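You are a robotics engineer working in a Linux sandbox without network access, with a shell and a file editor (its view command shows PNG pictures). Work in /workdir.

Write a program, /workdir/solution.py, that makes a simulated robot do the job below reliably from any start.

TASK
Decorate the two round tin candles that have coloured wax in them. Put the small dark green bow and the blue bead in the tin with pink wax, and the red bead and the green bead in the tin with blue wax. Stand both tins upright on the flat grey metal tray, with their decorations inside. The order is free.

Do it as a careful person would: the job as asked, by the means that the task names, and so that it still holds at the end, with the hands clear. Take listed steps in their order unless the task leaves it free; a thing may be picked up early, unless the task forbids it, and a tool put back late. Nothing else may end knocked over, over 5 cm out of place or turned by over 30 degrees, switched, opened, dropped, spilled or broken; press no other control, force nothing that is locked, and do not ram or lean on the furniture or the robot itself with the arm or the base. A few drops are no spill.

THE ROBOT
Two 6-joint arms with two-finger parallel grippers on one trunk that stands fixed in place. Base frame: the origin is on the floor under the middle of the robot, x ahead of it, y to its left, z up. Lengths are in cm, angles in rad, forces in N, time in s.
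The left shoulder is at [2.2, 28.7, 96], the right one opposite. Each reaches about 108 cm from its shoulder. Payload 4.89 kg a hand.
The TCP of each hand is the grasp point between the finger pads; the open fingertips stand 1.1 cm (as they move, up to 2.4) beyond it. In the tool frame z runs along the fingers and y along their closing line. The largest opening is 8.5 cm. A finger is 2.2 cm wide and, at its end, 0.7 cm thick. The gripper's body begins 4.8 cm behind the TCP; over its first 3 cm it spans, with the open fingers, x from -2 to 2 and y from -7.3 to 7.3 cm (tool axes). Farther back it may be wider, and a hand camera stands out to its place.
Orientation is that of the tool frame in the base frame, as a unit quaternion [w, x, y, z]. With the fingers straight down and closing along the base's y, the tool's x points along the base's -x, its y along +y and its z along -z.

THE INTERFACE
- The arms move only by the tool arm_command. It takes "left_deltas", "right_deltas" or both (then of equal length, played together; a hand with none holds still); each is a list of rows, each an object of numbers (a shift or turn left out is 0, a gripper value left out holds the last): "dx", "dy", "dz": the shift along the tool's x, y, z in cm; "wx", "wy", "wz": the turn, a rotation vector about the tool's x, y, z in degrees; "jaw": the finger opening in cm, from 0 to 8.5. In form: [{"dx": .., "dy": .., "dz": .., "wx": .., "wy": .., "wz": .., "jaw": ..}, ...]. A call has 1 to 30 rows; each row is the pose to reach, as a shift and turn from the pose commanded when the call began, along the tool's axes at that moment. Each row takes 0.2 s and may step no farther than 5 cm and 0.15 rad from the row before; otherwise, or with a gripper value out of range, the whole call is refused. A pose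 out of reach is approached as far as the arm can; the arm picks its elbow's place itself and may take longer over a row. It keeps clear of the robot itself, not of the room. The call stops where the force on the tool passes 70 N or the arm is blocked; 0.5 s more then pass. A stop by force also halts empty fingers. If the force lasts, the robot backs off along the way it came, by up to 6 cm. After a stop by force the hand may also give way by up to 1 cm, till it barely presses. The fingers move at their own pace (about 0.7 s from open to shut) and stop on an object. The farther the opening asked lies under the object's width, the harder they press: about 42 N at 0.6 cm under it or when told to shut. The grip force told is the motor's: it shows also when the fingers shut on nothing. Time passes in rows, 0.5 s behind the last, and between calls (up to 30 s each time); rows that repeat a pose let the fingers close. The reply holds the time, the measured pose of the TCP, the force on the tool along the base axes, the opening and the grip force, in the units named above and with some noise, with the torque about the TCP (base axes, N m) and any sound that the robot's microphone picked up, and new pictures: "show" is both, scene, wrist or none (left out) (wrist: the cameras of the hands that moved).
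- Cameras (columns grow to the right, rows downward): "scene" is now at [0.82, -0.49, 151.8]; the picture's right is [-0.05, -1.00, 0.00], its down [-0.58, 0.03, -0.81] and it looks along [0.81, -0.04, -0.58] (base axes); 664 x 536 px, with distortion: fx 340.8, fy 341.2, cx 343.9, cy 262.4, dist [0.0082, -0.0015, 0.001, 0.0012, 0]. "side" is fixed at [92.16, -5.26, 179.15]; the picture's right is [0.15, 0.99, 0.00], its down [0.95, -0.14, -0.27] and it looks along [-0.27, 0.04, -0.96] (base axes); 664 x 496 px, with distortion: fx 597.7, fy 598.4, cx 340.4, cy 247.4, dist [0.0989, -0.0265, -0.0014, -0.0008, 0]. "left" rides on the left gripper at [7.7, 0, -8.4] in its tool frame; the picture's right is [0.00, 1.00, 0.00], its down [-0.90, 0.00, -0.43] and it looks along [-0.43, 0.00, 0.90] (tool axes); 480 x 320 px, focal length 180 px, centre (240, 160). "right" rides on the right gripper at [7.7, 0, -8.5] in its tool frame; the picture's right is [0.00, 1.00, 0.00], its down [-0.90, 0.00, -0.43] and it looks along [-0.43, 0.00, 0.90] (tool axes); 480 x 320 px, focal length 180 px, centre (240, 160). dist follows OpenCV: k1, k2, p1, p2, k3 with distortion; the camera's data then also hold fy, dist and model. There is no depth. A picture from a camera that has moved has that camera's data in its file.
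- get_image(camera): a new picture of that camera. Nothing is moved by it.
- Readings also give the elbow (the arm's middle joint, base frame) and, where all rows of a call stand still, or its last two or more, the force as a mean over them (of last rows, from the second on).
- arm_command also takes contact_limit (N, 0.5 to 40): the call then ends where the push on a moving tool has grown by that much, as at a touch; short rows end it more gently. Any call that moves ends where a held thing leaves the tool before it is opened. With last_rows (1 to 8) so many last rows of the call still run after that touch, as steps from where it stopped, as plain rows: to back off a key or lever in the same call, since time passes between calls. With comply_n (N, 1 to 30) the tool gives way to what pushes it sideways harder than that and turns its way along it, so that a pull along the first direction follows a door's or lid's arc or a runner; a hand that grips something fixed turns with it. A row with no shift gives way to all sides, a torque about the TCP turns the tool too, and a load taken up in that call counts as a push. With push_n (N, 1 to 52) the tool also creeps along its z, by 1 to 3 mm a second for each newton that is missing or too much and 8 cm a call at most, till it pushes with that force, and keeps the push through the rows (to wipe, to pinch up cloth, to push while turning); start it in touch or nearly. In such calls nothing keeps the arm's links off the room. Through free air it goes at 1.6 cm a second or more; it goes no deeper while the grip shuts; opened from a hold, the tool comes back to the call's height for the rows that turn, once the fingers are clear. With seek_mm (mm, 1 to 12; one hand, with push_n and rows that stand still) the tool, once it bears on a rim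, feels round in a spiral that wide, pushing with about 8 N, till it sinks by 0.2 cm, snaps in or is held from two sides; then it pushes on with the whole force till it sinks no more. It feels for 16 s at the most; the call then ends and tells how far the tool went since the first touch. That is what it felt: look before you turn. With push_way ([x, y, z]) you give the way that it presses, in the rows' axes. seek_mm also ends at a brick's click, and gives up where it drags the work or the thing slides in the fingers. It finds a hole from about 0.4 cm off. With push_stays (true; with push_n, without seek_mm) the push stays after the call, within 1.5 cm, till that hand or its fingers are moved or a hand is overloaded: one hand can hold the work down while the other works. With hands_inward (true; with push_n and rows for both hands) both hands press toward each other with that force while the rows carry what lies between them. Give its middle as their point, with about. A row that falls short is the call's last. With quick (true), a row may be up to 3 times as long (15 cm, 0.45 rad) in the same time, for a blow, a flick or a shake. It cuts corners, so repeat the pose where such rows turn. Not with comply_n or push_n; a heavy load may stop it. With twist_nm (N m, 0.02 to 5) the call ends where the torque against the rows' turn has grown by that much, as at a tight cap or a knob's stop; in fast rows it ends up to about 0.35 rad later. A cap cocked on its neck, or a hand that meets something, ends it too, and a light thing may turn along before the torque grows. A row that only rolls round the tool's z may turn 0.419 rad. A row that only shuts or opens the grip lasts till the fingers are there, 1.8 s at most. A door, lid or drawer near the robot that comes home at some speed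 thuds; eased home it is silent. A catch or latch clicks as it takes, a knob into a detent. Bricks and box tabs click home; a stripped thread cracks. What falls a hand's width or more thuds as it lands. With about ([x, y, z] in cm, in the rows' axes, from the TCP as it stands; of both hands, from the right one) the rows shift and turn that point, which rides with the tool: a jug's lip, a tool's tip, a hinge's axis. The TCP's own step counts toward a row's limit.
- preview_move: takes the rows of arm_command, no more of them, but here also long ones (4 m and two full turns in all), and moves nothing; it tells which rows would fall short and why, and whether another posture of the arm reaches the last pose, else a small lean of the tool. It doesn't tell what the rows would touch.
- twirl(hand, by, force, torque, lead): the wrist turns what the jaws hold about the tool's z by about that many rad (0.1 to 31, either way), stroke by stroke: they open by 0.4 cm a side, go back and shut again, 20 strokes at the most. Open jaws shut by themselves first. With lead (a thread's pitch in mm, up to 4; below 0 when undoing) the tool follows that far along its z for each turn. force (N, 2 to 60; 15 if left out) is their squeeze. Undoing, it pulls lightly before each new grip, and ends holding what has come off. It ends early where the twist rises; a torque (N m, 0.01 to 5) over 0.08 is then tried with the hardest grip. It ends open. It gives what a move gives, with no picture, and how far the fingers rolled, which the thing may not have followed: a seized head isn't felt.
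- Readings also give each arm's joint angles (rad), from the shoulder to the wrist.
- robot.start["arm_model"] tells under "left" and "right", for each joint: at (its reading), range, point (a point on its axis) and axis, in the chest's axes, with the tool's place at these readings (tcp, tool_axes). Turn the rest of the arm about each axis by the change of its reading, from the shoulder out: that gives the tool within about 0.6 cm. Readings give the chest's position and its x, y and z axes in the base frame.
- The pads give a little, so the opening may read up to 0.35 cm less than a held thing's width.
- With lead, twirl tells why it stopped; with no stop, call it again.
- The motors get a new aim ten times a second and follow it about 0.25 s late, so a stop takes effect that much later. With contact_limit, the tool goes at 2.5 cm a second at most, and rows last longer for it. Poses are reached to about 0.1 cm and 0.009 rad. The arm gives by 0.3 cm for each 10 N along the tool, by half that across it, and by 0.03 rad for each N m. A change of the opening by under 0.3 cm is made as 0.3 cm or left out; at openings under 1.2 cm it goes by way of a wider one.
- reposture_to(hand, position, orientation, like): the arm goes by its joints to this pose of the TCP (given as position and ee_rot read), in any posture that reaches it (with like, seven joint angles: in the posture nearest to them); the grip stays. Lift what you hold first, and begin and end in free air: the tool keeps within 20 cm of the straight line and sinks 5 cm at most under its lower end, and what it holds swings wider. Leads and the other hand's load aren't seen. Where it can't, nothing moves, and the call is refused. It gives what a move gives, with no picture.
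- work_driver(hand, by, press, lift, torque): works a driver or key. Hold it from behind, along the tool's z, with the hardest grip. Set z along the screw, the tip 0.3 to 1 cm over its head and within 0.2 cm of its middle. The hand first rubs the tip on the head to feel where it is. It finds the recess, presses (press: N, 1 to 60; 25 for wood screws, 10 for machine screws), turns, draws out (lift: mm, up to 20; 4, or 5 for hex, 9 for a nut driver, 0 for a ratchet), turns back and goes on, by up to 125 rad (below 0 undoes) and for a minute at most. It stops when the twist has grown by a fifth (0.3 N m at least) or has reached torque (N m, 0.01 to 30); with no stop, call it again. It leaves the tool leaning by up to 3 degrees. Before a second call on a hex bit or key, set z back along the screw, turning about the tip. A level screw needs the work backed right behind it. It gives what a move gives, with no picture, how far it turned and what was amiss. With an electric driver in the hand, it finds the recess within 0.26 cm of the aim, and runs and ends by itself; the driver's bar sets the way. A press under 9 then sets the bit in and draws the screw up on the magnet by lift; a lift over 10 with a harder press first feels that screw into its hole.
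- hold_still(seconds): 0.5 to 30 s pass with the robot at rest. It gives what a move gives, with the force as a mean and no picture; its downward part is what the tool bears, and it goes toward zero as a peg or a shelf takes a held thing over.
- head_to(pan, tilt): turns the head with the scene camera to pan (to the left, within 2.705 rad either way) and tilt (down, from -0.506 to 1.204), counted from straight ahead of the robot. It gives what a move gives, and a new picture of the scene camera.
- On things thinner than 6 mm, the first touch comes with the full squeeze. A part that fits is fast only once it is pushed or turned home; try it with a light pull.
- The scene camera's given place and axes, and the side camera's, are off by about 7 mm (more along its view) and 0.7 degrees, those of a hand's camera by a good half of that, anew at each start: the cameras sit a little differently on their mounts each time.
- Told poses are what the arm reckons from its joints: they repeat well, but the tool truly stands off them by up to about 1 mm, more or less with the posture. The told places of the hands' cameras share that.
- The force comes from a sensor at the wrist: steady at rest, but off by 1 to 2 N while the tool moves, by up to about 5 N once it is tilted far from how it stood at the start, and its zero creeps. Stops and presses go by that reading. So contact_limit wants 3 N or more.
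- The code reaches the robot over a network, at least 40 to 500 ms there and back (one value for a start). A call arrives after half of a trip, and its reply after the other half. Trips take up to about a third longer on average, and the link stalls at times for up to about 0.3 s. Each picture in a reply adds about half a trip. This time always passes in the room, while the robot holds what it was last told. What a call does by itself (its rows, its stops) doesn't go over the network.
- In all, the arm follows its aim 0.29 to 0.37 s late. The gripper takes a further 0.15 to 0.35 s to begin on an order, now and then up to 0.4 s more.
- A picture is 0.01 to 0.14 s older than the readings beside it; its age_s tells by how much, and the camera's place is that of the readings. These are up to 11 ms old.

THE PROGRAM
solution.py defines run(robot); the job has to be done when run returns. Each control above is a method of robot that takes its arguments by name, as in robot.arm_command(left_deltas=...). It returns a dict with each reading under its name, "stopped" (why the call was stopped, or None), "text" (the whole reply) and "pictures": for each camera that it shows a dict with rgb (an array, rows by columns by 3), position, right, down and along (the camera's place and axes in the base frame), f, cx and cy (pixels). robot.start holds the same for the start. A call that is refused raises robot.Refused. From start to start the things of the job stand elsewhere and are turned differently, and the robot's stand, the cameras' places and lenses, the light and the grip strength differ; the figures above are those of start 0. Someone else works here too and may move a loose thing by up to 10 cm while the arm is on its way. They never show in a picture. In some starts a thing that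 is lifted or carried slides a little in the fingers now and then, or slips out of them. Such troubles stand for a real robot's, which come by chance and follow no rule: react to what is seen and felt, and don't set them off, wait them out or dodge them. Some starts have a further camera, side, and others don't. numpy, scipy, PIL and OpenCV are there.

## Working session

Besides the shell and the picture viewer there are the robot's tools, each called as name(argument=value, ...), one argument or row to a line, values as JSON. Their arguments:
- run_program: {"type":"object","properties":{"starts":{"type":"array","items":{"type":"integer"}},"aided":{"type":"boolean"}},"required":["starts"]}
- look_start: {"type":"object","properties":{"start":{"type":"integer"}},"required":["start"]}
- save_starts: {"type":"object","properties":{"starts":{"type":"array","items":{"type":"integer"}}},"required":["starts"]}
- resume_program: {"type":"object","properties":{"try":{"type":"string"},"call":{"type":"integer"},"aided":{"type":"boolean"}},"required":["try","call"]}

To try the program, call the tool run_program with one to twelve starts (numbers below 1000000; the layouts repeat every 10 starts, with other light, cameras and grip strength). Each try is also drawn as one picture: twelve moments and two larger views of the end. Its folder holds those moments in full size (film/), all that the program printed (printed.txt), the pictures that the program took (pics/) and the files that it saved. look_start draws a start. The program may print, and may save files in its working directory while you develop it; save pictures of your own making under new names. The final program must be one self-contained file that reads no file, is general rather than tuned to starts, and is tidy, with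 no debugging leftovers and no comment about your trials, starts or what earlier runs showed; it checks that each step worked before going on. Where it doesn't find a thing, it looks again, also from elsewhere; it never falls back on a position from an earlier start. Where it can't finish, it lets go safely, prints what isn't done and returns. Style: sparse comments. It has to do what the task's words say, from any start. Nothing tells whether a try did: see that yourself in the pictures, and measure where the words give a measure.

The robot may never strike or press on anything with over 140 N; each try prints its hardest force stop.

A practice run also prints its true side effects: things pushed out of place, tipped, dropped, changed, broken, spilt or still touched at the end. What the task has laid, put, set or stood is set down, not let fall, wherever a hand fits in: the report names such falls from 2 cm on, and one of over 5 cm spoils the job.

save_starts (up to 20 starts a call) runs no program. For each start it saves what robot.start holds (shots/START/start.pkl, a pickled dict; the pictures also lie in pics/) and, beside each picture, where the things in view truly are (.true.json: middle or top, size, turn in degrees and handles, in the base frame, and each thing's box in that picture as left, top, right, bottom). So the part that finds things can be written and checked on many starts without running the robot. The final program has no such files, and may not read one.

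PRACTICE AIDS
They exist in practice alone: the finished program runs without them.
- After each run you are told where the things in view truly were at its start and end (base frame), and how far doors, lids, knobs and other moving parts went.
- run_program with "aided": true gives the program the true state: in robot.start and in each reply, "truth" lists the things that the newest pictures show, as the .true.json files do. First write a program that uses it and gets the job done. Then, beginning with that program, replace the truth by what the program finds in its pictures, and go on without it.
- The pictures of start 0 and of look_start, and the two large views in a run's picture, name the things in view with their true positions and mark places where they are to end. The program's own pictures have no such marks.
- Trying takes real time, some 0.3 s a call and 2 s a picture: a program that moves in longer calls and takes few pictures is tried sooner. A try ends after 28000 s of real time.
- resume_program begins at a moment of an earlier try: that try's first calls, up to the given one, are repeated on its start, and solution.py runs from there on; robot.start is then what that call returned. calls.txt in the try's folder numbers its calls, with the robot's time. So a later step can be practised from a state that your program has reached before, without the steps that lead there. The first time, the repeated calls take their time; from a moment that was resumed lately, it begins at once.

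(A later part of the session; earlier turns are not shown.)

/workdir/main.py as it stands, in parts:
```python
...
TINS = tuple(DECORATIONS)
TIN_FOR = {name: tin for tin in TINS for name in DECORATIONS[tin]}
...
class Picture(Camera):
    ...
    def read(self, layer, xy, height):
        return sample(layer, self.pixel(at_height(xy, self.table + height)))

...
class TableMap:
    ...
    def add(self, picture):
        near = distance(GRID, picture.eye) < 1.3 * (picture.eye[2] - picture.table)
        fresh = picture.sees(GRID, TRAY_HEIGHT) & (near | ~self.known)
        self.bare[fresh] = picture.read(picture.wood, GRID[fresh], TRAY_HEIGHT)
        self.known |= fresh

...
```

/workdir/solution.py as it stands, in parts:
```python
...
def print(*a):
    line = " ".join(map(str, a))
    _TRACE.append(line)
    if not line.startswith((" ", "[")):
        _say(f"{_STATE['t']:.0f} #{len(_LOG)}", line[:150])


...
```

```bash
cd /workdir && wc -l main.py && sed -n 1,330p main.py
```

```text
996 main.py
"""Put the decorations into the two wax-filled tins and stand the tins on the tray.

Everything is found with the hand cameras. Lengths are in cm, in the base frame.
"""
import itertools
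from collections import Counter, namedtuple

import cv2
import numpy as np
from scipy import ndimage
from scipy.spatial.transform import Rotation

BOW = "bow"
DECORATIONS = {"pink tin": (BOW, "blue bead"), "blue tin": ("red bead", "green bead")}
TINS = tuple(DECORATIONS)
TIN_FOR = {name: tin for tin in TINS for name in DECORATIONS[tin]}
WIDTH = {BOW: 1.2, "blue bead": 1.33, "red bead": 1.33, "green bead": 1.15, "pink tin": 5.6, "blue tin": 5.6}
TIN_RADIUS, TIN_HEIGHT, WAX_LEVEL = 2.9, 2.45, 1.3
TRAY_HALF, TRAY_FLOOR, TRAY_HEIGHT, TRAY_LIP = np.array([11.0, 6.5]), 0.4, 1.1, 0.6
TRAY_MARGIN = TIN_RADIUS + 0.3
USUAL_TABLE_HEIGHT = 75.0
WORK_CENTRE, WORK_HALF = np.array([78.0, 0.0]), np.array([13.0, 52.0])
WOOD_COLOUR = np.array([200, 167, 96]) / 255

PAD_HALF, PAD_THICK, PAD_LENGTH = 1.1, 0.75, 3.75
FULL_JAW = 8.5
SHOULDER_SIDESTEP, ARM_REACH, WRIST_LENGTH, HAND_LENGTH = 13.4, 79.3, 10.0, 24.2
TILTS = np.radians(np.arange(31))
EASY_TILT = np.radians(12)

# Heights above the table: of the TCP for looking, of the pads' lowest corner otherwise.
SURVEY_HEIGHT, LOOK_HEIGHT, CARRY_HEIGHT, TIN_GRIP_HEIGHT = 18.5, 7.5, 3.6, 0.4

# Places for the left arm; the right one mirrors them. A station is x, y and the hand's tilt.
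PARK = (42, 52, 100)
STATIONS = ((66, 33, 0), (83, 30, 0), (83, 10, 0), (66, 11, 0))
WIDE_STATIONS = ((60, 22, 0), (62, 46, 0), (78, 46, 0), (76, 22, 0), (90, 22, 0.45), (88, 4, 0.45), (70, 0, 0))
MAX_TRIES = 16

CELL = 0.25
GRID = np.stack(np.meshgrid(np.arange(46, 112, CELL), np.arange(-70, 70, CELL), indexing="ij"), -1)

Sighting = namedtuple("Sighting", "xy yaw score")
Calibration = namedtuple("Calibration", "gain mount_error")


class Setback(Exception):
    """A step went wrong and may be tried again."""


class DeadEnd(Exception):
    """A step cannot be done, however often it is tried."""


def unit(angle):
    return np.stack([np.cos(angle), np.sin(angle)], -1)


def distance(a, b):
    return np.linalg.norm(np.asarray(a)[..., :2] - np.asarray(b)[..., :2], axis=-1)


def at_height(xy, z):
    xy = np.asarray(xy, float)
    return np.concatenate([xy, np.full(xy.shape[:-1] + (1,), z)], -1)


def circle(centre, radius, count=32):
    return centre + radius * unit(np.linspace(0, 2 * np.pi, count, endpoint=False))


def lattice(span, count, dims=2):
    return np.stack(np.meshgrid(*[np.linspace(-span, span, count)] * dims), -1).reshape(-1, dims)


def box_distance(points, centre, yaw, half):
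    """Signed distance from a turned rectangle, negative inside."""
    local = np.abs((points - centre) @ np.array([unit(yaw), unit(yaw + np.pi / 2)]).T) - half
    return np.linalg.norm(np.maximum(local, 0), axis=-1) + np.minimum(local.max(-1), 0)


def tip_length(jaw):
    """How far the fingertips stand beyond the TCP."""
    return float(np.interp(jaw, [1.5, 3, 4, 5.6, 6.5, 7.5, 8.5], [2.28, 2.2, 2.11, 1.84, 1.64, 1.32, 0.94]))


class Camera:
    """Geometry of one shot of a hand camera."""

    def __init__(self, shot, mount_error=np.zeros(3)):
        self.tcp, self.tool, self.jaw = shot["tcp"], shot["tool"], shot["jaw"]
        self.eye = shot["position"] + self.tool @ mount_error
        self.axes = np.array([shot["right"], shot["down"], shot["along"]])
        self.focal, self.centre = shot["f"], np.array([shot["cx"], shot["cy"]]) - 0.5

    def pixel(self, points):
        local = (points - self.eye) @ self.axes.T
        return self.centre + self.focal * local[..., :2] / np.maximum(local[..., 2:], 1e-3)

    def tool_pixel(self, points):
        return self.pixel(self.tcp + np.asarray(points) @ self.tool.T)

    def ground(self, pixels, z):
        rays = at_height((pixels - self.centre) / self.focal, 1.0) @ self.axes
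        return (self.eye + rays * (z - self.eye[2]) / np.minimum(rays[..., 2:], -1e-3))[..., :2]


def sample(layer, pixels):
    return ndimage.map_coordinates(layer, [pixels[..., 1], pixels[..., 0]], order=1, output=np.float32)


def find_gain(shots):
    """Factors for a camera's red, green and blue that give the table ahead of the fingers its usual colour."""
    colours = []
    for shot in shots:
        camera = Camera(shot)
        ahead = shot["rgb"][:int(camera.tool_pixel([PAD_HALF, 0, 2.0])[1])]
        xy = camera.ground(np.indices(ahead.shape[:2])[::-1].transpose(1, 2, 0), USUAL_TABLE_HEIGHT)
        colours.append(ahead[box_distance(xy, WORK_CENTRE, 0, WORK_HALF) < 0])
    return (WOOD_COLOUR / np.median(np.vstack(colours), 0)).astype(np.float32)


def find_mount_error(shots, gain):
    """How far a hand camera sits from its told place, from the outline of the open finger pads."""
    red = np.max([shot["rgb"][..., 0] for shot in shots], 0) * gain[0]
    red = cv2.GaussianBlur(np.clip(red, 0.35, 0.7), (0, 0), 0.8)
    camera = Camera(shots[0])
    x, inner, tip = PAD_HALF - 0.12, FULL_JAW / 2, 1.05
    outer = inner + PAD_THICK
    outline = np.array([[x, outer, tip - 1], [x, outer, tip], [x, inner, tip], [-x, inner, tip], [-x, inner, tip - 2]])
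    points, normals = [], []
    for side in (1, -1):
        corners = outline * [1, side, 1]
        for a, b in zip(corners, corners[1:]):
            du, dv = camera.tool_pixel(b) - camera.tool_pixel(a)
            points += list(np.linspace(a, b, 10)[1:-1])
            normals += [side * np.array([-dv, du]) / np.hypot(du, dv)] * 8
    error = np.zeros(3)
    for span, count in ((1.4, 29), (0.12, 13)):
        trials = error + lattice(span, count, 3)
        pixels = camera.tool_pixel(np.array(points) - trials[:, None])
        error = trials[(sample(red, pixels + normals) - sample(red, pixels - normals)).mean(1).argmax()]
    return error


def calibrate(shots):
    gain = find_gain(shots)
    return Calibration(gain, find_mount_error(shots, gain))


class Picture(Camera):
    """A shot, colour-balanced on the table's wood and sorted into colours."""

    def __init__(self, shot, calibration, table):
        super().__init__(shot, calibration.mount_error)
        self.table = table
        rgb = shot["rgb"] * calibration.gain
        hue, sat, val = cv2.split(cv2.cvtColor(rgb, cv2.COLOR_RGB2HSV))
        wood = (abs(hue - 42) < 16) & (sat > 0.3) & (val > 0.3)
        if wood.sum() > 1000:
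            rgb = rgb * (WOOD_COLOUR / np.median(rgb[wood], 0)).astype(np.float32)
        self.rgb = cv2.GaussianBlur(rgb, (0, 0), 0.7)
        hue, sat, val = cv2.split(cv2.cvtColor(self.rgb, cv2.COLOR_RGB2HSV))
        self.shade = val / self.surroundings(val)
        yellow = (hue > 28) & (hue < np.where(shot["rgb"][..., 0] > 248, 68, 54))
        self.wood = yellow & (sat > np.maximum(0.25, 0.76 * self.surroundings(sat))) & (self.shade > 0.6)
        self.unhidden = self.unhidden_mask(shot["load"])
        red = ((hue < 15) | (hue > 350)) & (sat > 0.52)
        blue = (abs(hue - 218) < 28) & (sat > 0.22) & (val > 0.25)
        self.colours = {
            "red bead": red,
            "blue bead": blue & (abs(hue - 219) < 13) & (val > 0.3),
            "green bead": (hue > 55) & (hue < 115) & (sat > 0.24) & (val > 0.3) & (val < 0.8) & (self.shade > 0.5),
            BOW: (self.shade < 0.58) & (val < 0.45) & ~red & ~blue,
            "pink tin": (abs(hue - 330) < 22) & (sat > 0.2) & (val > 0.35),
            "blue tin": blue & (val > 0.33),
        }
        self.glare = (val > 0.85) & (sat < 0.25)
        self.tinted = sat > 0.25

    @staticmethod
    def surroundings(layer):
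        return np.maximum(cv2.medianBlur(np.clip(layer * 200, 0, 255).astype(np.uint8), 45), 1) / np.float32(200)

    def unhidden_mask(self, load):
        tip, inner = tip_length(self.jaw), self.jaw / 2
        root = tip - PAD_LENGTH
        parts = []
        for side in (1, -1):
            parts.append(((-1.2, 1.2), (side * (inner - 0.05), side * (inner + 0.85)), (tip + 0.05, root)))
            parts.append(((-1.4, 1.4), (side * (inner + 0.7), side * (inner + 1.5)), (tip - 1.0, root)))
        if load:
            half = WIDTH[load] / 2 + 0.6
            parts.append(((-half, half), (-inner, inner), (tip + 0.4 * half, tip - 2.6)))
        mask = np.ones(self.shade.shape, np.uint8)
        for part in parts:
            corners = self.tool_pixel(list(itertools.product(*part)))
            cv2.fillConvexPoly(mask, cv2.convexHull(np.round(corners).astype(np.int32)), 0)
        mask[int(self.tool_pixel([PAD_HALF, 0, root])[1]):] = 0
        return mask > 0

    def read(self, layer, xy, height):
        return sample(layer, self.pixel(at_height(xy, self.table + height)))

    def sees(self, xy, height):
        drop = self.eye[2] - self.table
        return (self.read(self.unhidden, xy, height) > 0.99) & (distance(xy, self.eye) < 2.2 * drop)

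    def is_bare(self, xy):
        return self.read(self.wood, xy + lattice(0.6, 9), 0.3).mean() > 0.85

    def blobs(self, name, height):
        """Patches of a thing's colour, each as points on a level plane."""
        labels, _ = ndimage.label(self.colours[name] & self.unhidden)
        for label, box in enumerate(ndimage.find_objects(labels), 1):
            rows, cols = np.nonzero(labels[box] == label)
            if 8 <= len(rows) <= 9000:
                pixels = np.stack([cols + box[1].start, rows + box[0].start], -1)
                points = self.ground(pixels, self.table + height)
                if self.sees(points.mean(0)[None], height)[0]:
                    yield points

    def bow_misfit(self, points, level, short, long):
        shade = self.read(self.shade, points, level)
        core = points[shade <= np.percentile(shade, 25)]
        bluish = self.read(self.rgb[..., 2] - self.rgb[..., 1], core, level).mean() > -0.008
        # On its edge, the bow is only half as wide.
        width = np.log(short / 0.9) / (0.65 if short > 0.9 else 1.1)
        return max(np.hypot(np.log(long / 2.0) / 0.35, width), shade.min() / 0.45, 2 * bluish)

    def find_decoration(self, name, tray):
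        """The likeliest sighting of a bead or the bow lying on the table or the tray."""
        found = []
        height = 0.15 if name == BOW else WIDTH[name] / 2
        drop = self.eye[2] - self.table
        for points in self.blobs(name, height):
            on_tray = lies_on(tray, points.mean(0), 1.0)
            level = height + TRAY_FLOOR * on_tray
            points = points + (self.eye[:2] - points) * (level - height) / (drop - height)
            xy = points.mean(0)
            spread, axes = np.linalg.eigh(np.cov(points.T))
            short, long = 4 * np.sqrt(np.maximum(spread, 1e-6))
            steepness = drop / np.hypot(drop, distance(xy, self.eye))
            if name == BOW:
                misfit = self.bow_misfit(points, level, short, long)
            else:
                misfit = np.linalg.norm(np.log(np.array([short, long * steepness]) / (0.85 * WIDTH[name]))) / 0.75
            ring = circle(xy, long / 2 + 0.5)
            ring = ring[self.sees(ring, level)]
            if misfit > 1 or len(ring) < 20 or self.read(self.colours[name], ring, level).mean() > 0.12:
                continue
            if on_tray:
                clear = (self.read(self.shade, ring, level) > 0.7) & (self.read(self.tinted, ring, level) < 0.5)
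            else:
                clear = self.read(self.wood, ring, level)
            if clear.mean() > (0.7 if name == BOW else 0.5):
                score = (1.2 - misfit) * clear.mean() ** 3 * len(ring) * steepness / drop
                found.append(Sighting(xy, np.arctan2(axes[1, 1], axes[0, 1]), score))
        return max(found, key=lambda s: s.score, default=None)

    def fit_rim(self, xy, height):
        """Centre and contrast of the tin's rim that fits best near xy."""
        spokes = circle(0, 1, 48)
        gap = max(0.18, 2 * np.linalg.norm(at_height(xy, self.table + height) - self.eye) / self.focal)
        for span, count in ((2.1, 29), (0.2, 11)):
            centres = (xy + lattice(span, count))[:, None]
            inner, rim, outer = (
                np.stack([self.read(self.rgb[..., c], centres + spokes * r, height) for c in range(3)], -1)
                for r in (TIN_RADIUS - gap, TIN_RADIUS, TIN_RADIUS + gap))
            steps = [np.linalg.norm(rim - side, axis=-1) / (rim.mean(-1) + side.mean(-1) + 0.1) for side in (inner, outer)]
            contrast = sum(step / (step + 0.15) for step in steps) / 2
            seen = self.sees(centres + spokes * (TIN_RADIUS + gap), height)
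            scores = (contrast * seen).sum(1) / np.maximum(seen.sum(1), 0.6 * len(spokes))
            xy = centres[scores.argmax(), 0]
        return xy, scores.max()

    def wax_surface(self, xy, floor):
        """Points of a tin's wax that this picture shows through the rim."""
        points = xy + lattice(2.3, 47)
        through = self.ground(self.pixel(at_height(points, self.table + floor + WAX_LEVEL)), self.table + floor + TIN_HEIGHT)
        inside = (distance(points, xy) < 2.3) & (distance(through, xy) < TIN_RADIUS - 0.3)
        return points[inside & self.sees(points, floor + WAX_LEVEL)]

    def tin_near(self, name, guess, tray, least_colour):
        """A sighting of that tin standing upright near guess, or None. Glare may hide its wax's colour."""
        floor = TRAY_FLOOR * lies_on(tray, guess)
        xy, contrast = self.fit_rim(guess, floor + TIN_HEIGHT)
        wax = self.wax_surface(xy, floor)
        ring = circle(xy, TIN_RADIUS + 0.8)
        ring = ring[self.sees(ring, floor + TIN_HEIGHT)]
        if contrast < 0.33 or len(wax) < 400 or len(ring) < 14:
            return None
        coloured = self.read(self.colours[name], wax, floor + WAX_LEVEL).mean()
        shiny = self.read(self.glare, wax, floor + WAX_LEVEL).mean()
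        bare = self.read(self.wood, ring, floor + TIN_HEIGHT).mean()
        if coloured < least_colour or coloured + shiny < 0.45 or (bare < 0.3 and not floor):
            return None
        return Sighting(xy, 0.0, contrast * len(ring) / np.linalg.norm(at_height(xy, self.table) - self.eye))

    def find_tin(self, name, tray):
        found = []
        for points in self.blobs(name, (WAX_LEVEL + TIN_HEIGHT) / 2):
            extent = np.ptp(points, axis=0)
            if 2.2 < extent.max() < 7.5 and extent.min() > 1.0:
                found.append(self.tin_near(name, points.mean(0), tray, least_colour=0.15))
        return max(filter(None, found), key=lambda s: s.score, default=None)

    def find(self, name, tray):
        return self.find_tin(name, tray) if name in TINS else self.find_decoration(name, tray)

    def find_in_wax(self, name, tin_xy, floor):
        """Where a decoration stands out of a tin's wax, or None."""
        wax = self.wax_surface(tin_xy, floor)
        points = wax[self.read(self.colours[name], wax, floor + WAX_LEVEL) > 0.5]
        return points.mean(0) if len(points) >= 20 else None


def lies_on(tray, xy, margin=0.0):
    return tray is not None and bool(box_distance(xy, tray.xy, tray.yaw, TRAY_HALF) < -margin)


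class TableMap:
    """Where bare table was last seen, on GRID."""

    def __init__(self):
        self.bare = np.zeros(GRID.shape[:2], np.float32)
        self.known = np.zeros(GRID.shape[:2], bool)
        self.bare_at_fit = self.bare.copy()

    def add(self, picture):
```

```bash
cd /workdir && sed -n 330,680p main.py
```

```text
    def add(self, picture):
        near = distance(GRID, picture.eye) < 1.3 * (picture.eye[2] - picture.table)
        fresh = picture.sees(GRID, TRAY_HEIGHT) & (near | ~self.known)
        self.bare[fresh] = picture.read(picture.wood, GRID[fresh], TRAY_HEIGHT)
        self.known |= fresh

    def occupied(self):
        return ndimage.binary_opening(self.bare < 0.5, np.ones((2, 2))) | ~self.known

    def tray_has_moved(self, picture, tray):
        """Whether the picture shows wood and tray in other places than when the tray was found."""
        edge = box_distance(GRID, tray.xy, tray.yaw, TRAY_HALF)
        cells = np.where(self.bare_at_fit > 0.5, (edge > 1.2) & (edge < 3), edge < -0.7) & picture.sees(GRID, TRAY_HEIGHT)
        wood, inside = picture.read(picture.wood, GRID[cells], TRAY_HEIGHT) > 0.5, edge[cells] < 0
        return (4 * (wood & inside).sum() + (~wood & ~inside).sum()) * CELL ** 2 > 16

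    def find_tray(self):
        """The tray-sized rectangle that holds no wood and is best framed by it."""
        self.bare_at_fit = self.bare.copy()
        reach = int(14.5 / CELL)
        window = np.stack(np.meshgrid(*[np.arange(-reach, reach + 1) * CELL] * 2, indexing="ij"), -1)
        filled = np.maximum(self.bare, ~self.known).astype(np.float32)
        best = Sighting(None, 0.0, -np.inf)
        for yaw in np.radians(np.arange(0, 180, 2)):
            edge = box_distance(window, 0, yaw, TRAY_HALF - 1) - 1
            frame, border, body = (edge > 0) & (edge < 0.9), (edge < 0) & (edge > -0.9), edge < -0.9
            score = sum(weight * cv2.filter2D(layer, -1, (part / part.sum()).astype(np.float32), borderType=cv2.BORDER_CONSTANT)
                        for layer, part, weight in ((self.bare, frame, 1), (filled, border, -1), (filled, body, -2)))
            cell = np.unravel_index(score.argmax(), score.shape)
            if score[cell] > best.score:
                best = Sighting(GRID[cell], yaw, score[cell])
        return best if best.score > 0.45 else None


class Arm:
    """One arm. Its fingers point down, lean by tilt toward yaw, and close on a level line."""

    def __init__(self, robot, side):
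        self.robot, self.side = robot, side
        self.sign = 1 if side == "left" else -1
        self.base = np.add(robot.start["chest position"], robot.start["arm_model"][side]["point"][0])
        self.calibration = None
        self.load = None
        self.asked_jaw = FULL_JAW
        self.note(robot.start)

    def note(self, reply):
        w, x, y, z = reply[f"{self.side}_ee_rot"]
        self.tool = Rotation.from_quat([x, y, z, w]).as_matrix()
        self.tcp = np.array(reply[f"{self.side}_position"])
        self.yaw, self.tilt = np.arctan2(-self.tool[0, 1], self.tool[1, 1]), np.arcsin(-self.tool[2, 0])
        self.jaw = reply[f"{self.side}_width"]

    def heading(self, xy):
        """The direction in which the arm stretches out to get there."""
        offset = xy - self.base[:2]
        sidestep = np.arcsin(SHOULDER_SIDESTEP / distance(xy, self.base))
        return np.arctan2(offset[..., 1], offset[..., 0]) + self.sign * sidestep

    def reaches(self, xy, tilt, yaw=None):
        yaw = self.heading(xy) if yaw is None else yaw
        wrist = xy - HAND_LENGTH * np.sin(tilt) * unit(yaw)
        pitch = np.arctan(np.tan(tilt) * np.cos(yaw - self.heading(wrist)))
        out = np.sqrt(distance(wrist, self.base) ** 2 - SHOULDER_SIDESTEP ** 2) - WRIST_LENGTH * np.cos(pitch)
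        up = USUAL_TABLE_HEIGHT + LOOK_HEIGHT + HAND_LENGTH * np.cos(tilt) - WRIST_LENGTH * np.sin(pitch) - self.base[2]
        return (np.hypot(out, up) < ARM_REACH) & (self.sign * xy[..., 1] > -22)

    def least_tilt(self, xy, yaw=None):
        return next((tilt for tilt in TILTS if self.reaches(xy, tilt, yaw)), np.inf)

    def holds(self):
        return self.jaw > self.asked_jaw + 0.3

    def command(self, rows, **options):
        reply = self.robot.arm_command(**{f"{self.side}_deltas": rows}, **options)
        self.note(reply)
        if self.load and not self.holds():
            raise Setback(f"the {self.load} slipped out of the fingers")
        return reply["stopped"]

    def grip(self, jaw):
        self.asked_jaw = jaw
        if abs(jaw - self.jaw) > 0.2:
            self.command([{"jaw": float(jaw)}] * 3)

    def pose(self):
        return np.r_[self.tcp, self.yaw, self.tilt]

    def glide(self, goal, step, guard=None):
        """Ease along a straight line to goal (x, y, z, yaw, tilt). Returns why it stopped short, or None."""
        start = self.pose()
        way = goal - start
        if not np.isfinite(way).all():
            raise Setback("it is out of reach")
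        count = 1 + int(1.5 * max(np.linalg.norm(way[:3]) / step, np.linalg.norm(way[3:]) / 0.13))
        if count > 30:
            return self.glide(start + way / 2, step, guard) or self.glide(goal, step, guard)
        rows = []
        for share in np.arange(1, count + 1) / count:
            *position, yaw, tilt = start + way * share ** 2 * (3 - 2 * share)
            turn = Rotation.from_matrix(self.tool.T) * Rotation.from_euler("ZY", [yaw, np.pi - tilt])
            delta = np.r_[self.tool.T @ (position - self.tcp), np.degrees(turn.as_rotvec())]
            rows.append(dict(zip(("dx", "dy", "dz", "wx", "wy", "wz"), delta.tolist())))
        stopped = self.command(rows, **({"contact_limit": guard} if guard else {}))
        if not stopped and np.linalg.norm(self.tcp - goal[:3]) > 1.0:
            raise Setback("the arm fell short")
        return stopped

    def move(self, goal, step=4.5, guard=None):
        stopped = self.glide(np.asarray(goal, float), step, guard)
        if stopped:
            raise Setback(f"the move was stopped: {stopped}")

    def travel(self, goal, step=4.5):
        """Move to goal, feeling for obstacles over the last stretch."""
        length = distance(goal, self.tcp)
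        if length > 10:
            self.move(goal + (self.pose() - goal) * 7 / length, step)
        self.move(goal, min(step, 1.5), guard=10)

    def rise(self, by):
        self.move(self.pose() + [0, 0, by, 0, 0], step=1.2)

    def lower(self, goal, overshoot):
        """Go straight down to goal and a little past it, till something is touched. Returns whether it was."""
        if self.glide(goal + [0, 0, 0.7, 0, 0], step=0.6, guard=4):
            return True
        return bool(self.glide(goal - [0, 0, overshoot, 0, 0], step=0.12, guard=3))

    def park(self):
        self.move([PARK[0], self.sign * PARK[1], PARK[2], 0, 0])

    def shoot(self):
        picture = self.robot.get_image(camera=self.side)["pictures"][self.side]
        return dict(picture, tcp=self.tcp, tool=self.tool, jaw=self.jaw, load=self.load)


class Job:
    """One arm works at a time, while the other is parked."""

    def __init__(self, robot):
        self.errors = (Setback, robot.Refused)
        self.arms = [Arm(robot, "left"), Arm(robot, "right")]
        self.table = USUAL_TABLE_HEIGHT
        self.map = TableMap()
        self.tray = None
        self.sightings = {name: [] for name in WIDTH}
        self.searches = Counter()
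        self.tried_grips = {name: [] for name in WIDTH}
        self.taken_from = None
        self.tray_doubts = 0
        self.prepared = False
        self.released = set()
        self.done = set()

    # Looking

    def use(self, arm):
        if arm is not self.arm:
            self.withdraw()
            self.arm.park()
            self.arm = arm

    def withdraw(self):
        arm = self.arm
        if arm.tcp[2] < self.table + SURVEY_HEIGHT - 1:
            nearer = arm.tcp[:2] - 6 * unit(arm.heading(arm.tcp[:2]))
            arm.move([*nearer, self.table + SURVEY_HEIGHT, arm.yaw, arm.tilt])

    def picture(self):
        return Picture(self.arm.shoot(), self.arm.calibration, self.table)

    def tour(self, stations):
        arm, shots = self.arm, []
        arm.grip(FULL_JAW)
        self.withdraw()
        for x, y, tilt in stations:
            arm.move([x, arm.sign * y, self.table + SURVEY_HEIGHT, 0, tilt])
            shots.append(arm.shoot())
        return shots

    def digest(self, shots):
        pictures = [Picture(shot, self.arm.calibration, self.table) for shot in shots]
        for picture in pictures:
            self.map.add(picture)
        self.tray = self.map.find_tray()
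        for picture in pictures:
            self.note_sightings(picture)

    def note_sightings(self, picture):
        for name in (*TINS, *TIN_FOR):
            found = name != self.arm.load and picture.find(name, self.tray)
            if found and (name in TINS or not any(self.is_near(tin, found.xy, TIN_RADIUS + 0.35) for tin in TINS)):
                faded = [s._replace(score=0.6 * s.score) for s in self.sightings[name]]
                self.sightings[name] = faded + [found]

    def best(self, name):
        seen = self.sightings[name]
        return max(seen, key=lambda s: s.score + sum(o.score for o in seen if distance(o.xy, s.xy) < 2), default=None)

    def is_near(self, name, xy, radius):
        return bool(self.sightings[name]) and distance(self.best(name).xy, xy) < radius

    def other_arm(self):
        return next(arm for arm in self.arms if arm is not self.arm)

    def survey(self):
        for _ in self.arms:
            self.use(self.other_arm())
            self.digest(self.tour(STATIONS))

    def search(self, name):
        """Look the table over again, each time with another arm or from other places."""
        count = self.searches[name]
        if count >= 6:
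            raise DeadEnd(f"the {name} is nowhere to be seen")
        self.searches[name] += 1
        if count % 2:
            self.use(self.other_arm())
        self.digest(self.tour(WIDE_STATIONS if count in (2, 3) else STATIONS))

    def whereabouts(self, name):
        while not self.sightings[name]:
            self.search(name)
        return self.best(name).xy

    def find_tray(self):
        while not self.tray:
            self.search("tray")
        self.searches["tray"] = 0
        return self.tray

    def recognise(self, name, xy, picture):
        """Take in a close picture of xy. Returns the thing's sighting if it is there."""
        self.map.add(picture)
        self.sightings[name] = [s for s in self.sightings[name] if distance(s.xy, xy) > 3]
        self.note_sightings(picture)
        here = [s for s in self.sightings[name] if distance(s.xy, xy) <= 3]
        if name in TINS and not here and not picture.find_tin(name, self.tray):
            here = list(filter(None, [picture.tin_near(name, xy, self.tray, least_colour=0)]))
        if here:
            self.sightings[name] = here
            self.searches[name] = 0
            return here[0]
        return None

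    def close_views(self, xy):
        """Pictures of a place from close by, first from above it and then from beyond it."""
        arm = self.arm
        arm.grip(FULL_JAW)
        for beyond, turn in ((0, 0), (3.5, 0.5 * arm.sign)):
            yaw = arm.heading(xy) + turn
            station = xy + beyond * unit(yaw)
            if arm.least_tilt(station, yaw) < np.inf:
                arm.travel(np.r_[station, self.table + LOOK_HEIGHT, yaw, arm.least_tilt(station, yaw)])
                yield self.picture()

    def look_at(self, name, xy):
        """The thing's sighting from close by, or None if it is not at xy."""
        for picture in self.close_views(xy):
            found = self.recognise(name, xy, picture)
            if found:
                return found
        self.sightings[name] = [s for s in self.sightings[name] if distance(s.xy, xy) > 3]
        return None

    # Choosing arms, places and grips

    def arm_for(self, *places):
        """An arm that reaches every place easily, or at least no worse than the other; None if there is none."""
        tilts = np.array([[arm.least_tilt(xy) for xy in places] for arm in self.arms])
        able = (tilts <= np.maximum(EASY_TILT, tilts.min(0))).all(1)
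        ranks = [(tilts[i].sum(), arm is not self.arm, i) for i, arm in enumerate(self.arms) if able[i]]
        return self.arms[min(ranks)[-1]] if ranks else None

    def sighted_cells(self, but=None):
        cells = np.zeros(GRID.shape[:2], bool)
        for name in WIDTH:
            if name != but and self.sightings[name]:
                cells |= distance(GRID, self.best(name).xy) < WIDTH[name] / 2 + 0.2
        return cells

    def neighbours(self, name, xy):
        """Points of whatever stands around a thing."""
        span = distance(GRID, xy)
        cells = self.map.occupied() & (span > WIDTH[name] / 2 + 0.9)
        if self.tray:
            edge = box_distance(GRID, self.tray.xy, self.tray.yaw, TRAY_HALF)
            cells = np.where(edge < 0, edge > -TRAY_LIP, cells)
        return GRID[(cells | self.sighted_cells(but=name)) & (span < 9)]

    def clearance(self):
        return ndimage.distance_transform_edt(~(self.map.occupied() | self.sighted_cells()), CELL)

    def free_spot(self, allowed, near):
        room = self.clearance()
        free = allowed & (room > 4)
        if not free.any():
            raise Setback("there is no free place on the table")
        merit = np.minimum(room[free], 7.5) - 0.08 * distance(GRID[free], near)
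        return GRID[free][merit.argmax()]

    def tray_spot(self, tin, source):
        tray = self.find_tray()
        along = np.arange(-6.8, 6.9, 0.4)
        spots = tray.xy + along[:, None] * unit(tray.yaw)
        cost = abs(abs(along) - 4.8) - 0.05 * distance(spots, source)
        for other in TINS:
            if other != tin and self.sightings[other]:
                cost += 3 * np.maximum(0, 9 - distance(spots, self.best(other).xy))
        return spots[cost.argmin()]

    def floor_at(self, xy):
        return TRAY_FLOOR * lies_on(self.tray, xy)

    def over(self, xy, height, yaw, tilt, jaw, depth=0.7):
        """The pose with the pads' lowest corner at height, and the point depth beyond the TCP over xy."""
        z = self.table + height + tip_length(jaw) * np.cos(tilt) + PAD_HALF * np.sin(tilt)
        return np.r_[xy - depth * np.sin(tilt) * unit(yaw), z, yaw, tilt]

    def spans_lip(self, xy, yaw, opening, shift=0.0):
        """Whether the tray's lip would come between a finger and the thing at xy."""
        if not self.tray:
            return False
        fingers = xy + shift * unit(yaw) + np.outer((1, -1), unit(yaw + np.pi / 2)) * (opening + PAD_THICK) / 2
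        edge = box_distance(fingers, self.tray.xy, self.tray.yaw, TRAY_HALF)
        return edge.max() > -0.45 if lies_on(self.tray, xy) else edge.min() < 0.15

    def choose_grip(self, name, thing, opening, least_tilt):
        """Yaw, tilt and a shift along the pads that keep the fingers off the neighbours and the hand nearly upright."""
        arm, neighbours = self.arm, self.neighbours(name, thing.xy)
        options = []
        for turn, shift in itertools.product(np.radians(np.arange(-90, 91, 5)), (0,) if name in TINS else (0, -0.7, 0.7)):
            yaw = arm.heading(thing.xy) + turn
            if name not in TINS and self.spans_lip(thing.xy, yaw, opening, shift):
                continue
            tilt = max(arm.least_tilt(thing.xy, yaw), least_tilt)
            fingers = np.array([1.35, opening / 2 + 1.35])
            room = box_distance(neighbours, thing.xy + shift * unit(yaw), yaw, fingers).min(initial=1.0)
            cost = 0.5 * abs(turn) + 4 * tilt - 3 * room - 8 * min(room, 0) + 3 * bool(shift)
            cost += sum(2 * np.exp(-((yaw - y) / 0.35) ** 2) for y, s in self.tried_grips[name] if s == shift)
            if name == BOW:
                skew = abs((yaw - thing.yaw + np.pi / 2) % np.pi - np.pi / 2)
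                cost += 8 * min(skew, np.pi / 2 - skew + 0.4)
            options.append((cost, yaw, tilt, shift))
        if not options:
            raise DeadEnd(f"there is no room for the fingers beside the {name}")
        return min(options)[1:]

    # Handling
```

```bash
cd /workdir && sed -n 680,1100p main.py
```

```text
    # Handling

    def feel_table(self):
        """The height at which the fingertips meet the table at a free place."""
        arm = self.arm
        xy = self.free_spot(arm.reaches(GRID, 0) & (GRID[..., 0] > 68), arm.tcp)
        arm.grip(3.2)
        arm.move(self.over(xy, 5, arm.heading(xy), 0, arm.jaw))
        if not arm.glide(self.over(xy, -5, arm.heading(xy), 0, arm.jaw), step=0.25, guard=3):
            raise Setback("the table is not where it seems to be")
        height = arm.tcp[2] - tip_length(arm.jaw)
        arm.rise(LOOK_HEIGHT)
        return height

    def pick(self, name, least_tilt=0.0):
        """Take a thing and lift it. Returns whether it sits in the middle of the pads."""
        arm = self.arm
        thing = self.look_at(name, self.best(name).xy)
        if not thing:
            raise Setback(f"the {name} is not where it was expected")
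        opening = WIDTH[name] + (2.2 if name == BOW else 2.0 if name in TINS else 1.7)
        yaw, tilt, shift = self.choose_grip(name, thing, opening, least_tilt)
        self.tried_grips[name].append((yaw, shift))
        arm.grip(opening)
        arm.travel(self.over(thing.xy, CARRY_HEIGHT, yaw, tilt, WIDTH[name]))
        picture = self.picture()
        self.recognise(name, thing.xy, picture)
        if not self.sightings[name] and not picture.is_bare(thing.xy):
            # From this close, the hand's shadow or reflection may hide the thing's outline.
            self.sightings[name] = [thing]
        if not self.is_near(name, thing.xy, 1):
            raise Setback(f"the {name} has moved")
        xy, floor = self.best(name).xy + shift * unit(yaw), self.floor_at(thing.xy)
        arm.move(self.over(xy, CARRY_HEIGHT, yaw, tilt, WIDTH[name]))
        if name in TINS:
            height = TRAY_HEIGHT + 0.25 if self.spans_lip(xy, yaw, opening) else floor + TIN_GRIP_HEIGHT
            arm.move(self.over(xy, height, yaw, tilt, WIDTH[name]), step=0.6, guard=4)
        else:
            ground = self.over(xy, floor, yaw, tilt, arm.jaw)
            if not arm.lower(ground, overshoot=0.5) or arm.tcp[2] > ground[2] + 0.3:
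                raise Setback(f"the fingers did not get down beside the {name}")
            grasp = np.r_[ground[:2], arm.tcp[2] + tip_length(WIDTH[name]) - tip_length(arm.jaw) + 0.07, yaw, tilt]
            arm.move(grasp)
            arm.move(grasp)
        arm.grip(WIDTH[name] - 1 if name in TINS else 0)
        if not arm.holds():
            arm.grip(opening)
            raise Setback(f"the fingers missed the {name}")
        arm.load, self.taken_from = name, xy
        self.sightings[name], self.tried_grips[name] = [], []
        self.lift()
        return not shift

    def lift(self):
        arm = self.arm
        arm.rise(self.over(arm.tcp[:2], CARRY_HEIGHT, arm.yaw, arm.tilt, arm.jaw)[2] - arm.tcp[2])

    def detour(self, xy, tilt, target):
        """A point to pass by on the way to xy, if the straight way leads over other things."""
        arm, berth = self.arm, WIDTH[self.arm.load] / 2 + 2
        clear = self.clearance() > berth
        risk = 4.0 * (~clear & (distance(GRID, xy) > 8))
        for tin in TINS:
            if tin != target and self.sightings[tin]:
                risk += 20 * (distance(GRID, self.best(tin).xy) < TIN_RADIUS + berth)
        points = np.vstack([xy, GRID[clear & arm.reaches(GRID, tilt)][::7]])
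        cost = 10.0 * (distance(points, xy) > 0)
        for end in (arm.tcp[:2], xy):
            cells = (np.linspace(end, points, 60) - GRID[0, 0]) / CELL
            cost += distance(end, points) * (1 + sample(risk.T, cells).mean(0))
        return points[cost.argmin()] if cost.argmin() else None

    def carry(self, xy, tilt, target=None):
        """Carry the load slowly and low over bare table. A tin stays upright as long as the tilt stays."""
        arm = self.arm
        waypoint = self.detour(xy, max(tilt, arm.tilt), target)
        if waypoint is not None:
            arm.travel(self.over(waypoint, CARRY_HEIGHT, arm.heading(waypoint), max(tilt, arm.tilt), arm.jaw), step=2)
        arm.travel(self.over(xy, CARRY_HEIGHT, arm.heading(xy), tilt, arm.jaw), step=2)

    def let_go(self, by):
        arm = self.arm
        arm.load = None
        arm.grip(arm.jaw + by)
        arm.rise(self.table + LOOK_HEIGHT - arm.tcp[2])

    def set_down(self, xy, tolerance=0.55):
        """Lower the load till it bears, and let go unless it bears more than tolerance too high."""
        arm, name = self.arm, self.arm.load
        height = self.floor_at(xy) + (TIN_GRIP_HEIGHT if name in TINS else 0.1)
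        rest = self.over(xy, height, arm.yaw, arm.tilt, arm.jaw)
        if not arm.lower(rest, overshoot=1.0) or arm.tcp[2] > rest[2] + tolerance:
            raise Setback(f"the {name} did not come to rest where it should")
        arm.rise(0.05)
        self.sightings[name] = [Sighting(xy, 0.0, 1.0)]
        self.let_go(1.6 if name in TINS else 0.8)

    def free_hand(self):
        """Get the hand empty and clear of the things, whatever has happened."""
        arm = self.arm
        if arm.load and arm.holds():
            self.lift()
            spot = self.free_spot(arm.reaches(GRID, 0), self.taken_from)
            self.carry(spot, arm.tilt)
            self.set_down(spot, tolerance=np.inf)
        elif arm.load:
            if arm.load in TIN_FOR and self.is_near(TIN_FOR[arm.load], arm.tcp, TIN_RADIUS + 1):
                self.released.add(arm.load)
            self.sightings[arm.load] = [Sighting(arm.tcp[:2], 0.0, 0.01)]
            arm.load = None
        if arm.tcp[2] < self.table + LOOK_HEIGHT - 0.5:
            arm.rise(self.table + LOOK_HEIGHT - arm.tcp[2])

    def release_pose(self, tin, xy, picture):
        """Where to let the held decoration go in the tin at xy, away from one that is already there."""
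        arm = self.arm
        yaw, floor = arm.heading(xy), self.floor_at(xy)
        # The light bow can spring out after a short fall, so it goes right down to the wick.
        height, offset = (WAX_LEVEL + 0.1, 0.2) if arm.load == BOW else (WAX_LEVEL + 0.65, -0.35)
        for other in self.released & set(DECORATIONS[tin]):
            taken = picture.find_in_wax(other, xy, floor)
            if taken is not None and offset * (taken - xy) @ unit(yaw) > 0:
                offset = -offset
        return self.over(xy + offset * unit(yaw), floor + height, yaw, arm.least_tilt(xy), arm.jaw, depth=2.0)

    def lower_into(self, tin):
        arm = self.arm
        for _ in range(4):
            xy = self.best(tin).xy
            beyond = xy + 3 * unit(arm.heading(xy))
            self.carry(beyond, arm.least_tilt(beyond), target=tin)
            picture = self.picture()
            found = self.recognise(tin, xy, picture)
            if not self.sightings[tin] or arm.least_tilt(self.best(tin).xy) > 1.5 * EASY_TILT:
                break
            if not found or distance(found.xy, xy) > 1.5:
                continue
            inside = self.release_pose(tin, found.xy, picture)
            arm.travel(np.r_[inside[:2], arm.tcp[2], inside[3:]])
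            touched = arm.glide(inside, step=0.15, guard=3)
            if arm.tcp[2] < self.over(xy, self.floor_at(xy) + TIN_HEIGHT - 0.2, arm.yaw, arm.tilt, arm.jaw)[2]:
                if touched:
                    arm.rise(0.08)
                self.released.add(arm.load)
                return self.let_go(0.4)
            self.lift()
        raise Setback(f"the {tin} could not be found under the hand")

    # The steps of the job

    def prepare(self):
        for arm in self.arms:
            arm.park()
        heights = []
        for arm in self.arms:
            self.use(arm)
            shots = self.tour(STATIONS)
            arm.calibration = calibrate(shots)
            self.digest(shots)
            heights.append(self.feel_table())
        # If the heights differ, one hand has met something that was put in its way.
        self.table = np.mean(heights) if np.ptp(heights) < 0.25 else min(heights)
        if max(abs(np.array(heights) - USUAL_TABLE_HEIGHT)) > 0.4:
            self.survey()
        self.prepared = True

    def bring_to_middle(self, tin):
        """Stand a tin where both arms reach it."""
        source = self.whereabouts(tin)
        shared = np.all([arm.reaches(GRID, EASY_TILT / 2) for arm in self.arms], 0) & (GRID[..., 0] > 68)
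        self.use(self.arm_for(source))
        self.done.discard(tin)
        self.pick(tin, EASY_TILT / 2)
        spot = self.free_spot(shared, (76, 0))
        self.carry(spot, self.arm.tilt)
        self.set_down(spot)
        self.check_tin(tin)

    def check_tin(self, tin):
        """Look at a tin and note whether it stands on the tray. Returns which of its decorations show in it."""
        xy, seen, found = self.whereabouts(tin), set(), None
        if self.arm.least_tilt(xy) > EASY_TILT:
            self.use(self.arm_for(xy))
        expected = self.released & set(DECORATIONS[tin])
        for picture in self.close_views(xy):
            found = self.recognise(tin, xy, picture) or found
            if found:
                seen |= {name for name in expected if picture.find_in_wax(name, found.xy, self.floor_at(xy)) is not None}
                if seen == expected:
                    break
        self.done.discard(tin)
        if not found:
            raise Setback(f"the {tin} is not where it was expected")
        if lies_on(self.tray, found.xy, TRAY_MARGIN):
            self.done.add(tin)
        return seen

    def take_back_if_outside(self, name):
        """A decoration is to be put in anew if a sighting outside its tin holds up from close by."""
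        while self.sightings[name]:
            xy = self.best(name).xy
            self.use(self.arm_for(xy))
            if self.look_at(name, xy):
                self.released.discard(name)
                self.done.discard(name)
                return print(f"The {name} lies outside its tin.")

    def put_in(self, name):
        tin = TIN_FOR[name]
        source, goal = self.whereabouts(name), self.whereabouts(tin)
        arm = self.arm_for(source, goal)
        if arm is None or arm.least_tilt(goal) > EASY_TILT:
            return self.bring_to_middle(tin)
        self.use(arm)
        if self.pick(name) and arm.jaw < WIDTH[name] + 0.35:
            self.lower_into(tin)
        else:
            # Held like this it would not fit in the tin: lay it down in the open for a better grip.
            self.free_hand()

    def decorate(self, name):
        if name not in self.released:
            self.put_in(name)
        elif name in self.check_tin(TIN_FOR[name]):
            self.done.add(name)
        else:
            self.whereabouts(name)
            self.take_back_if_outside(name)

    def stand_on_tray(self, tin):
        source = self.whereabouts(tin)
        if lies_on(self.find_tray(), source, TRAY_MARGIN):
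            return self.check_tin(tin)
        spot = self.tray_spot(tin, source)
        arm = self.arm_for(source, spot)
        if arm is None:
            return self.bring_to_middle(tin)
        self.use(arm)
        self.pick(tin, arm.least_tilt(spot))
        self.carry(spot, arm.tilt)
        picture = self.picture()
        try:
            if self.tray_doubts < 3 and self.map.tray_has_moved(picture, self.tray):
                raise Setback("the tray has moved")
            self.set_down(spot)
        except Setback:
            self.tray_doubts += 1
            self.map.add(picture)
            self.free_hand()
            self.survey()
            raise

    def inspect(self):
        """Go by fresh pictures as to what is done. A decoration seen in its tin before may have sunk under the wax."""
        self.survey()
        self.find_tray()
        for tin in TINS:
            seen = self.check_tin(tin)
            self.done |= seen
            for name in set(DECORATIONS[tin]) & self.released - seen:
                self.take_back_if_outside(name)

    def persist(self, step, is_done):
        setbacks = 0
        for _ in range(MAX_TRIES):
            if is_done():
                return
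            try:
                self.free_hand()
                if setbacks >= 3 and self.prepared:
                    setbacks = 0
                    self.survey()
                step()
            except self.errors as setback:
                setbacks += 1
                print(f"Trying again: {setback}")
            except DeadEnd as reason:
                return print(f"Going on: {reason}")

    def work(self):
        self.persist(self.prepare, lambda: self.prepared)
        if not self.prepared:
            return
        for _ in range(3):
            for name in (*TIN_FOR, *TINS):
                step = self.stand_on_tray if name in TINS else self.decorate
                self.persist(lambda: step(name), lambda: name in self.done)
            try:
                self.free_hand()
                self.inspect()
                if self.done == set(WIDTH):
                    return
            except (*self.errors, DeadEnd) as setback:
                print(f"Checking the work: {setback}")

    def finish(self):
        arm = self.arm
        for step in (self.free_hand, lambda: arm.load and self.set_down(arm.tcp[:2], np.inf), self.withdraw, arm.park):
            try:
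                step()
            except self.errors as error:
                print(f"Clearing the hand: {error}")
        for name in WIDTH:
            if name not in self.done:
                place = "on the tray" if name in TINS else f"in the {TIN_FOR[name]}"
                print(f"Not done: the {name} has not been seen {place}.")
        if self.done == set(WIDTH):
            print("Done: both tins stand on the tray with their decorations inside.")


def run(robot):
    job = Job(robot)
    try:
        job.work()
    except Exception as error:
        print(f"Giving up: {error!r}")
    job.finish()
```

```bash
cd /workdir && python3 - <<'E'
s=open('main.py').read()
old="""        for _ in range(3):
            for name in (*TIN_FOR, *TINS):
                step ="""
new="""        for _ in range(3):
            self.searches.clear()
            for name in (*TIN_FOR, *TINS):
                step ="""
assert old in s
s=s.replace(old,new)
open('main.py','w').write(s)
import ast,re,collections
t=ast.parse(s)
defs=set()
for n in ast.walk(t):
    if isinstance(n,(ast.FunctionDef,ast.ClassDef)): defs.add(n.name)
    if isinstance(n,ast.Name) and isinstance(n.ctx,ast.Store): defs.add(n.id)
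    if isinstance(n,ast.Attribute) and isinstance(n.ctx,ast.Store): defs.add(n.attr)
    if isinstance(n,(ast.Import,ast.ImportFrom)):
        for a in n.names: defs.add(a.asname or a.name)
loads=collections.Counter()
for n in ast.walk(t):
    if isinstance(n,ast.Name) and isinstance(n.ctx,ast.Load): loads[n.id]+=1
    if isinstance(n,ast.Attribute) and isinstance(n.ctx,ast.Load): loads[n.attr]+=1
print([d for d in defs if not loads[d]])
print(max(len(l) for l in s.splitlines()))
E
cp main.py main_v6.py; cp main.py solution.py; grep -n "open(\|truth\|pickle" solution.py
```

```text
['run', '_']
128
```

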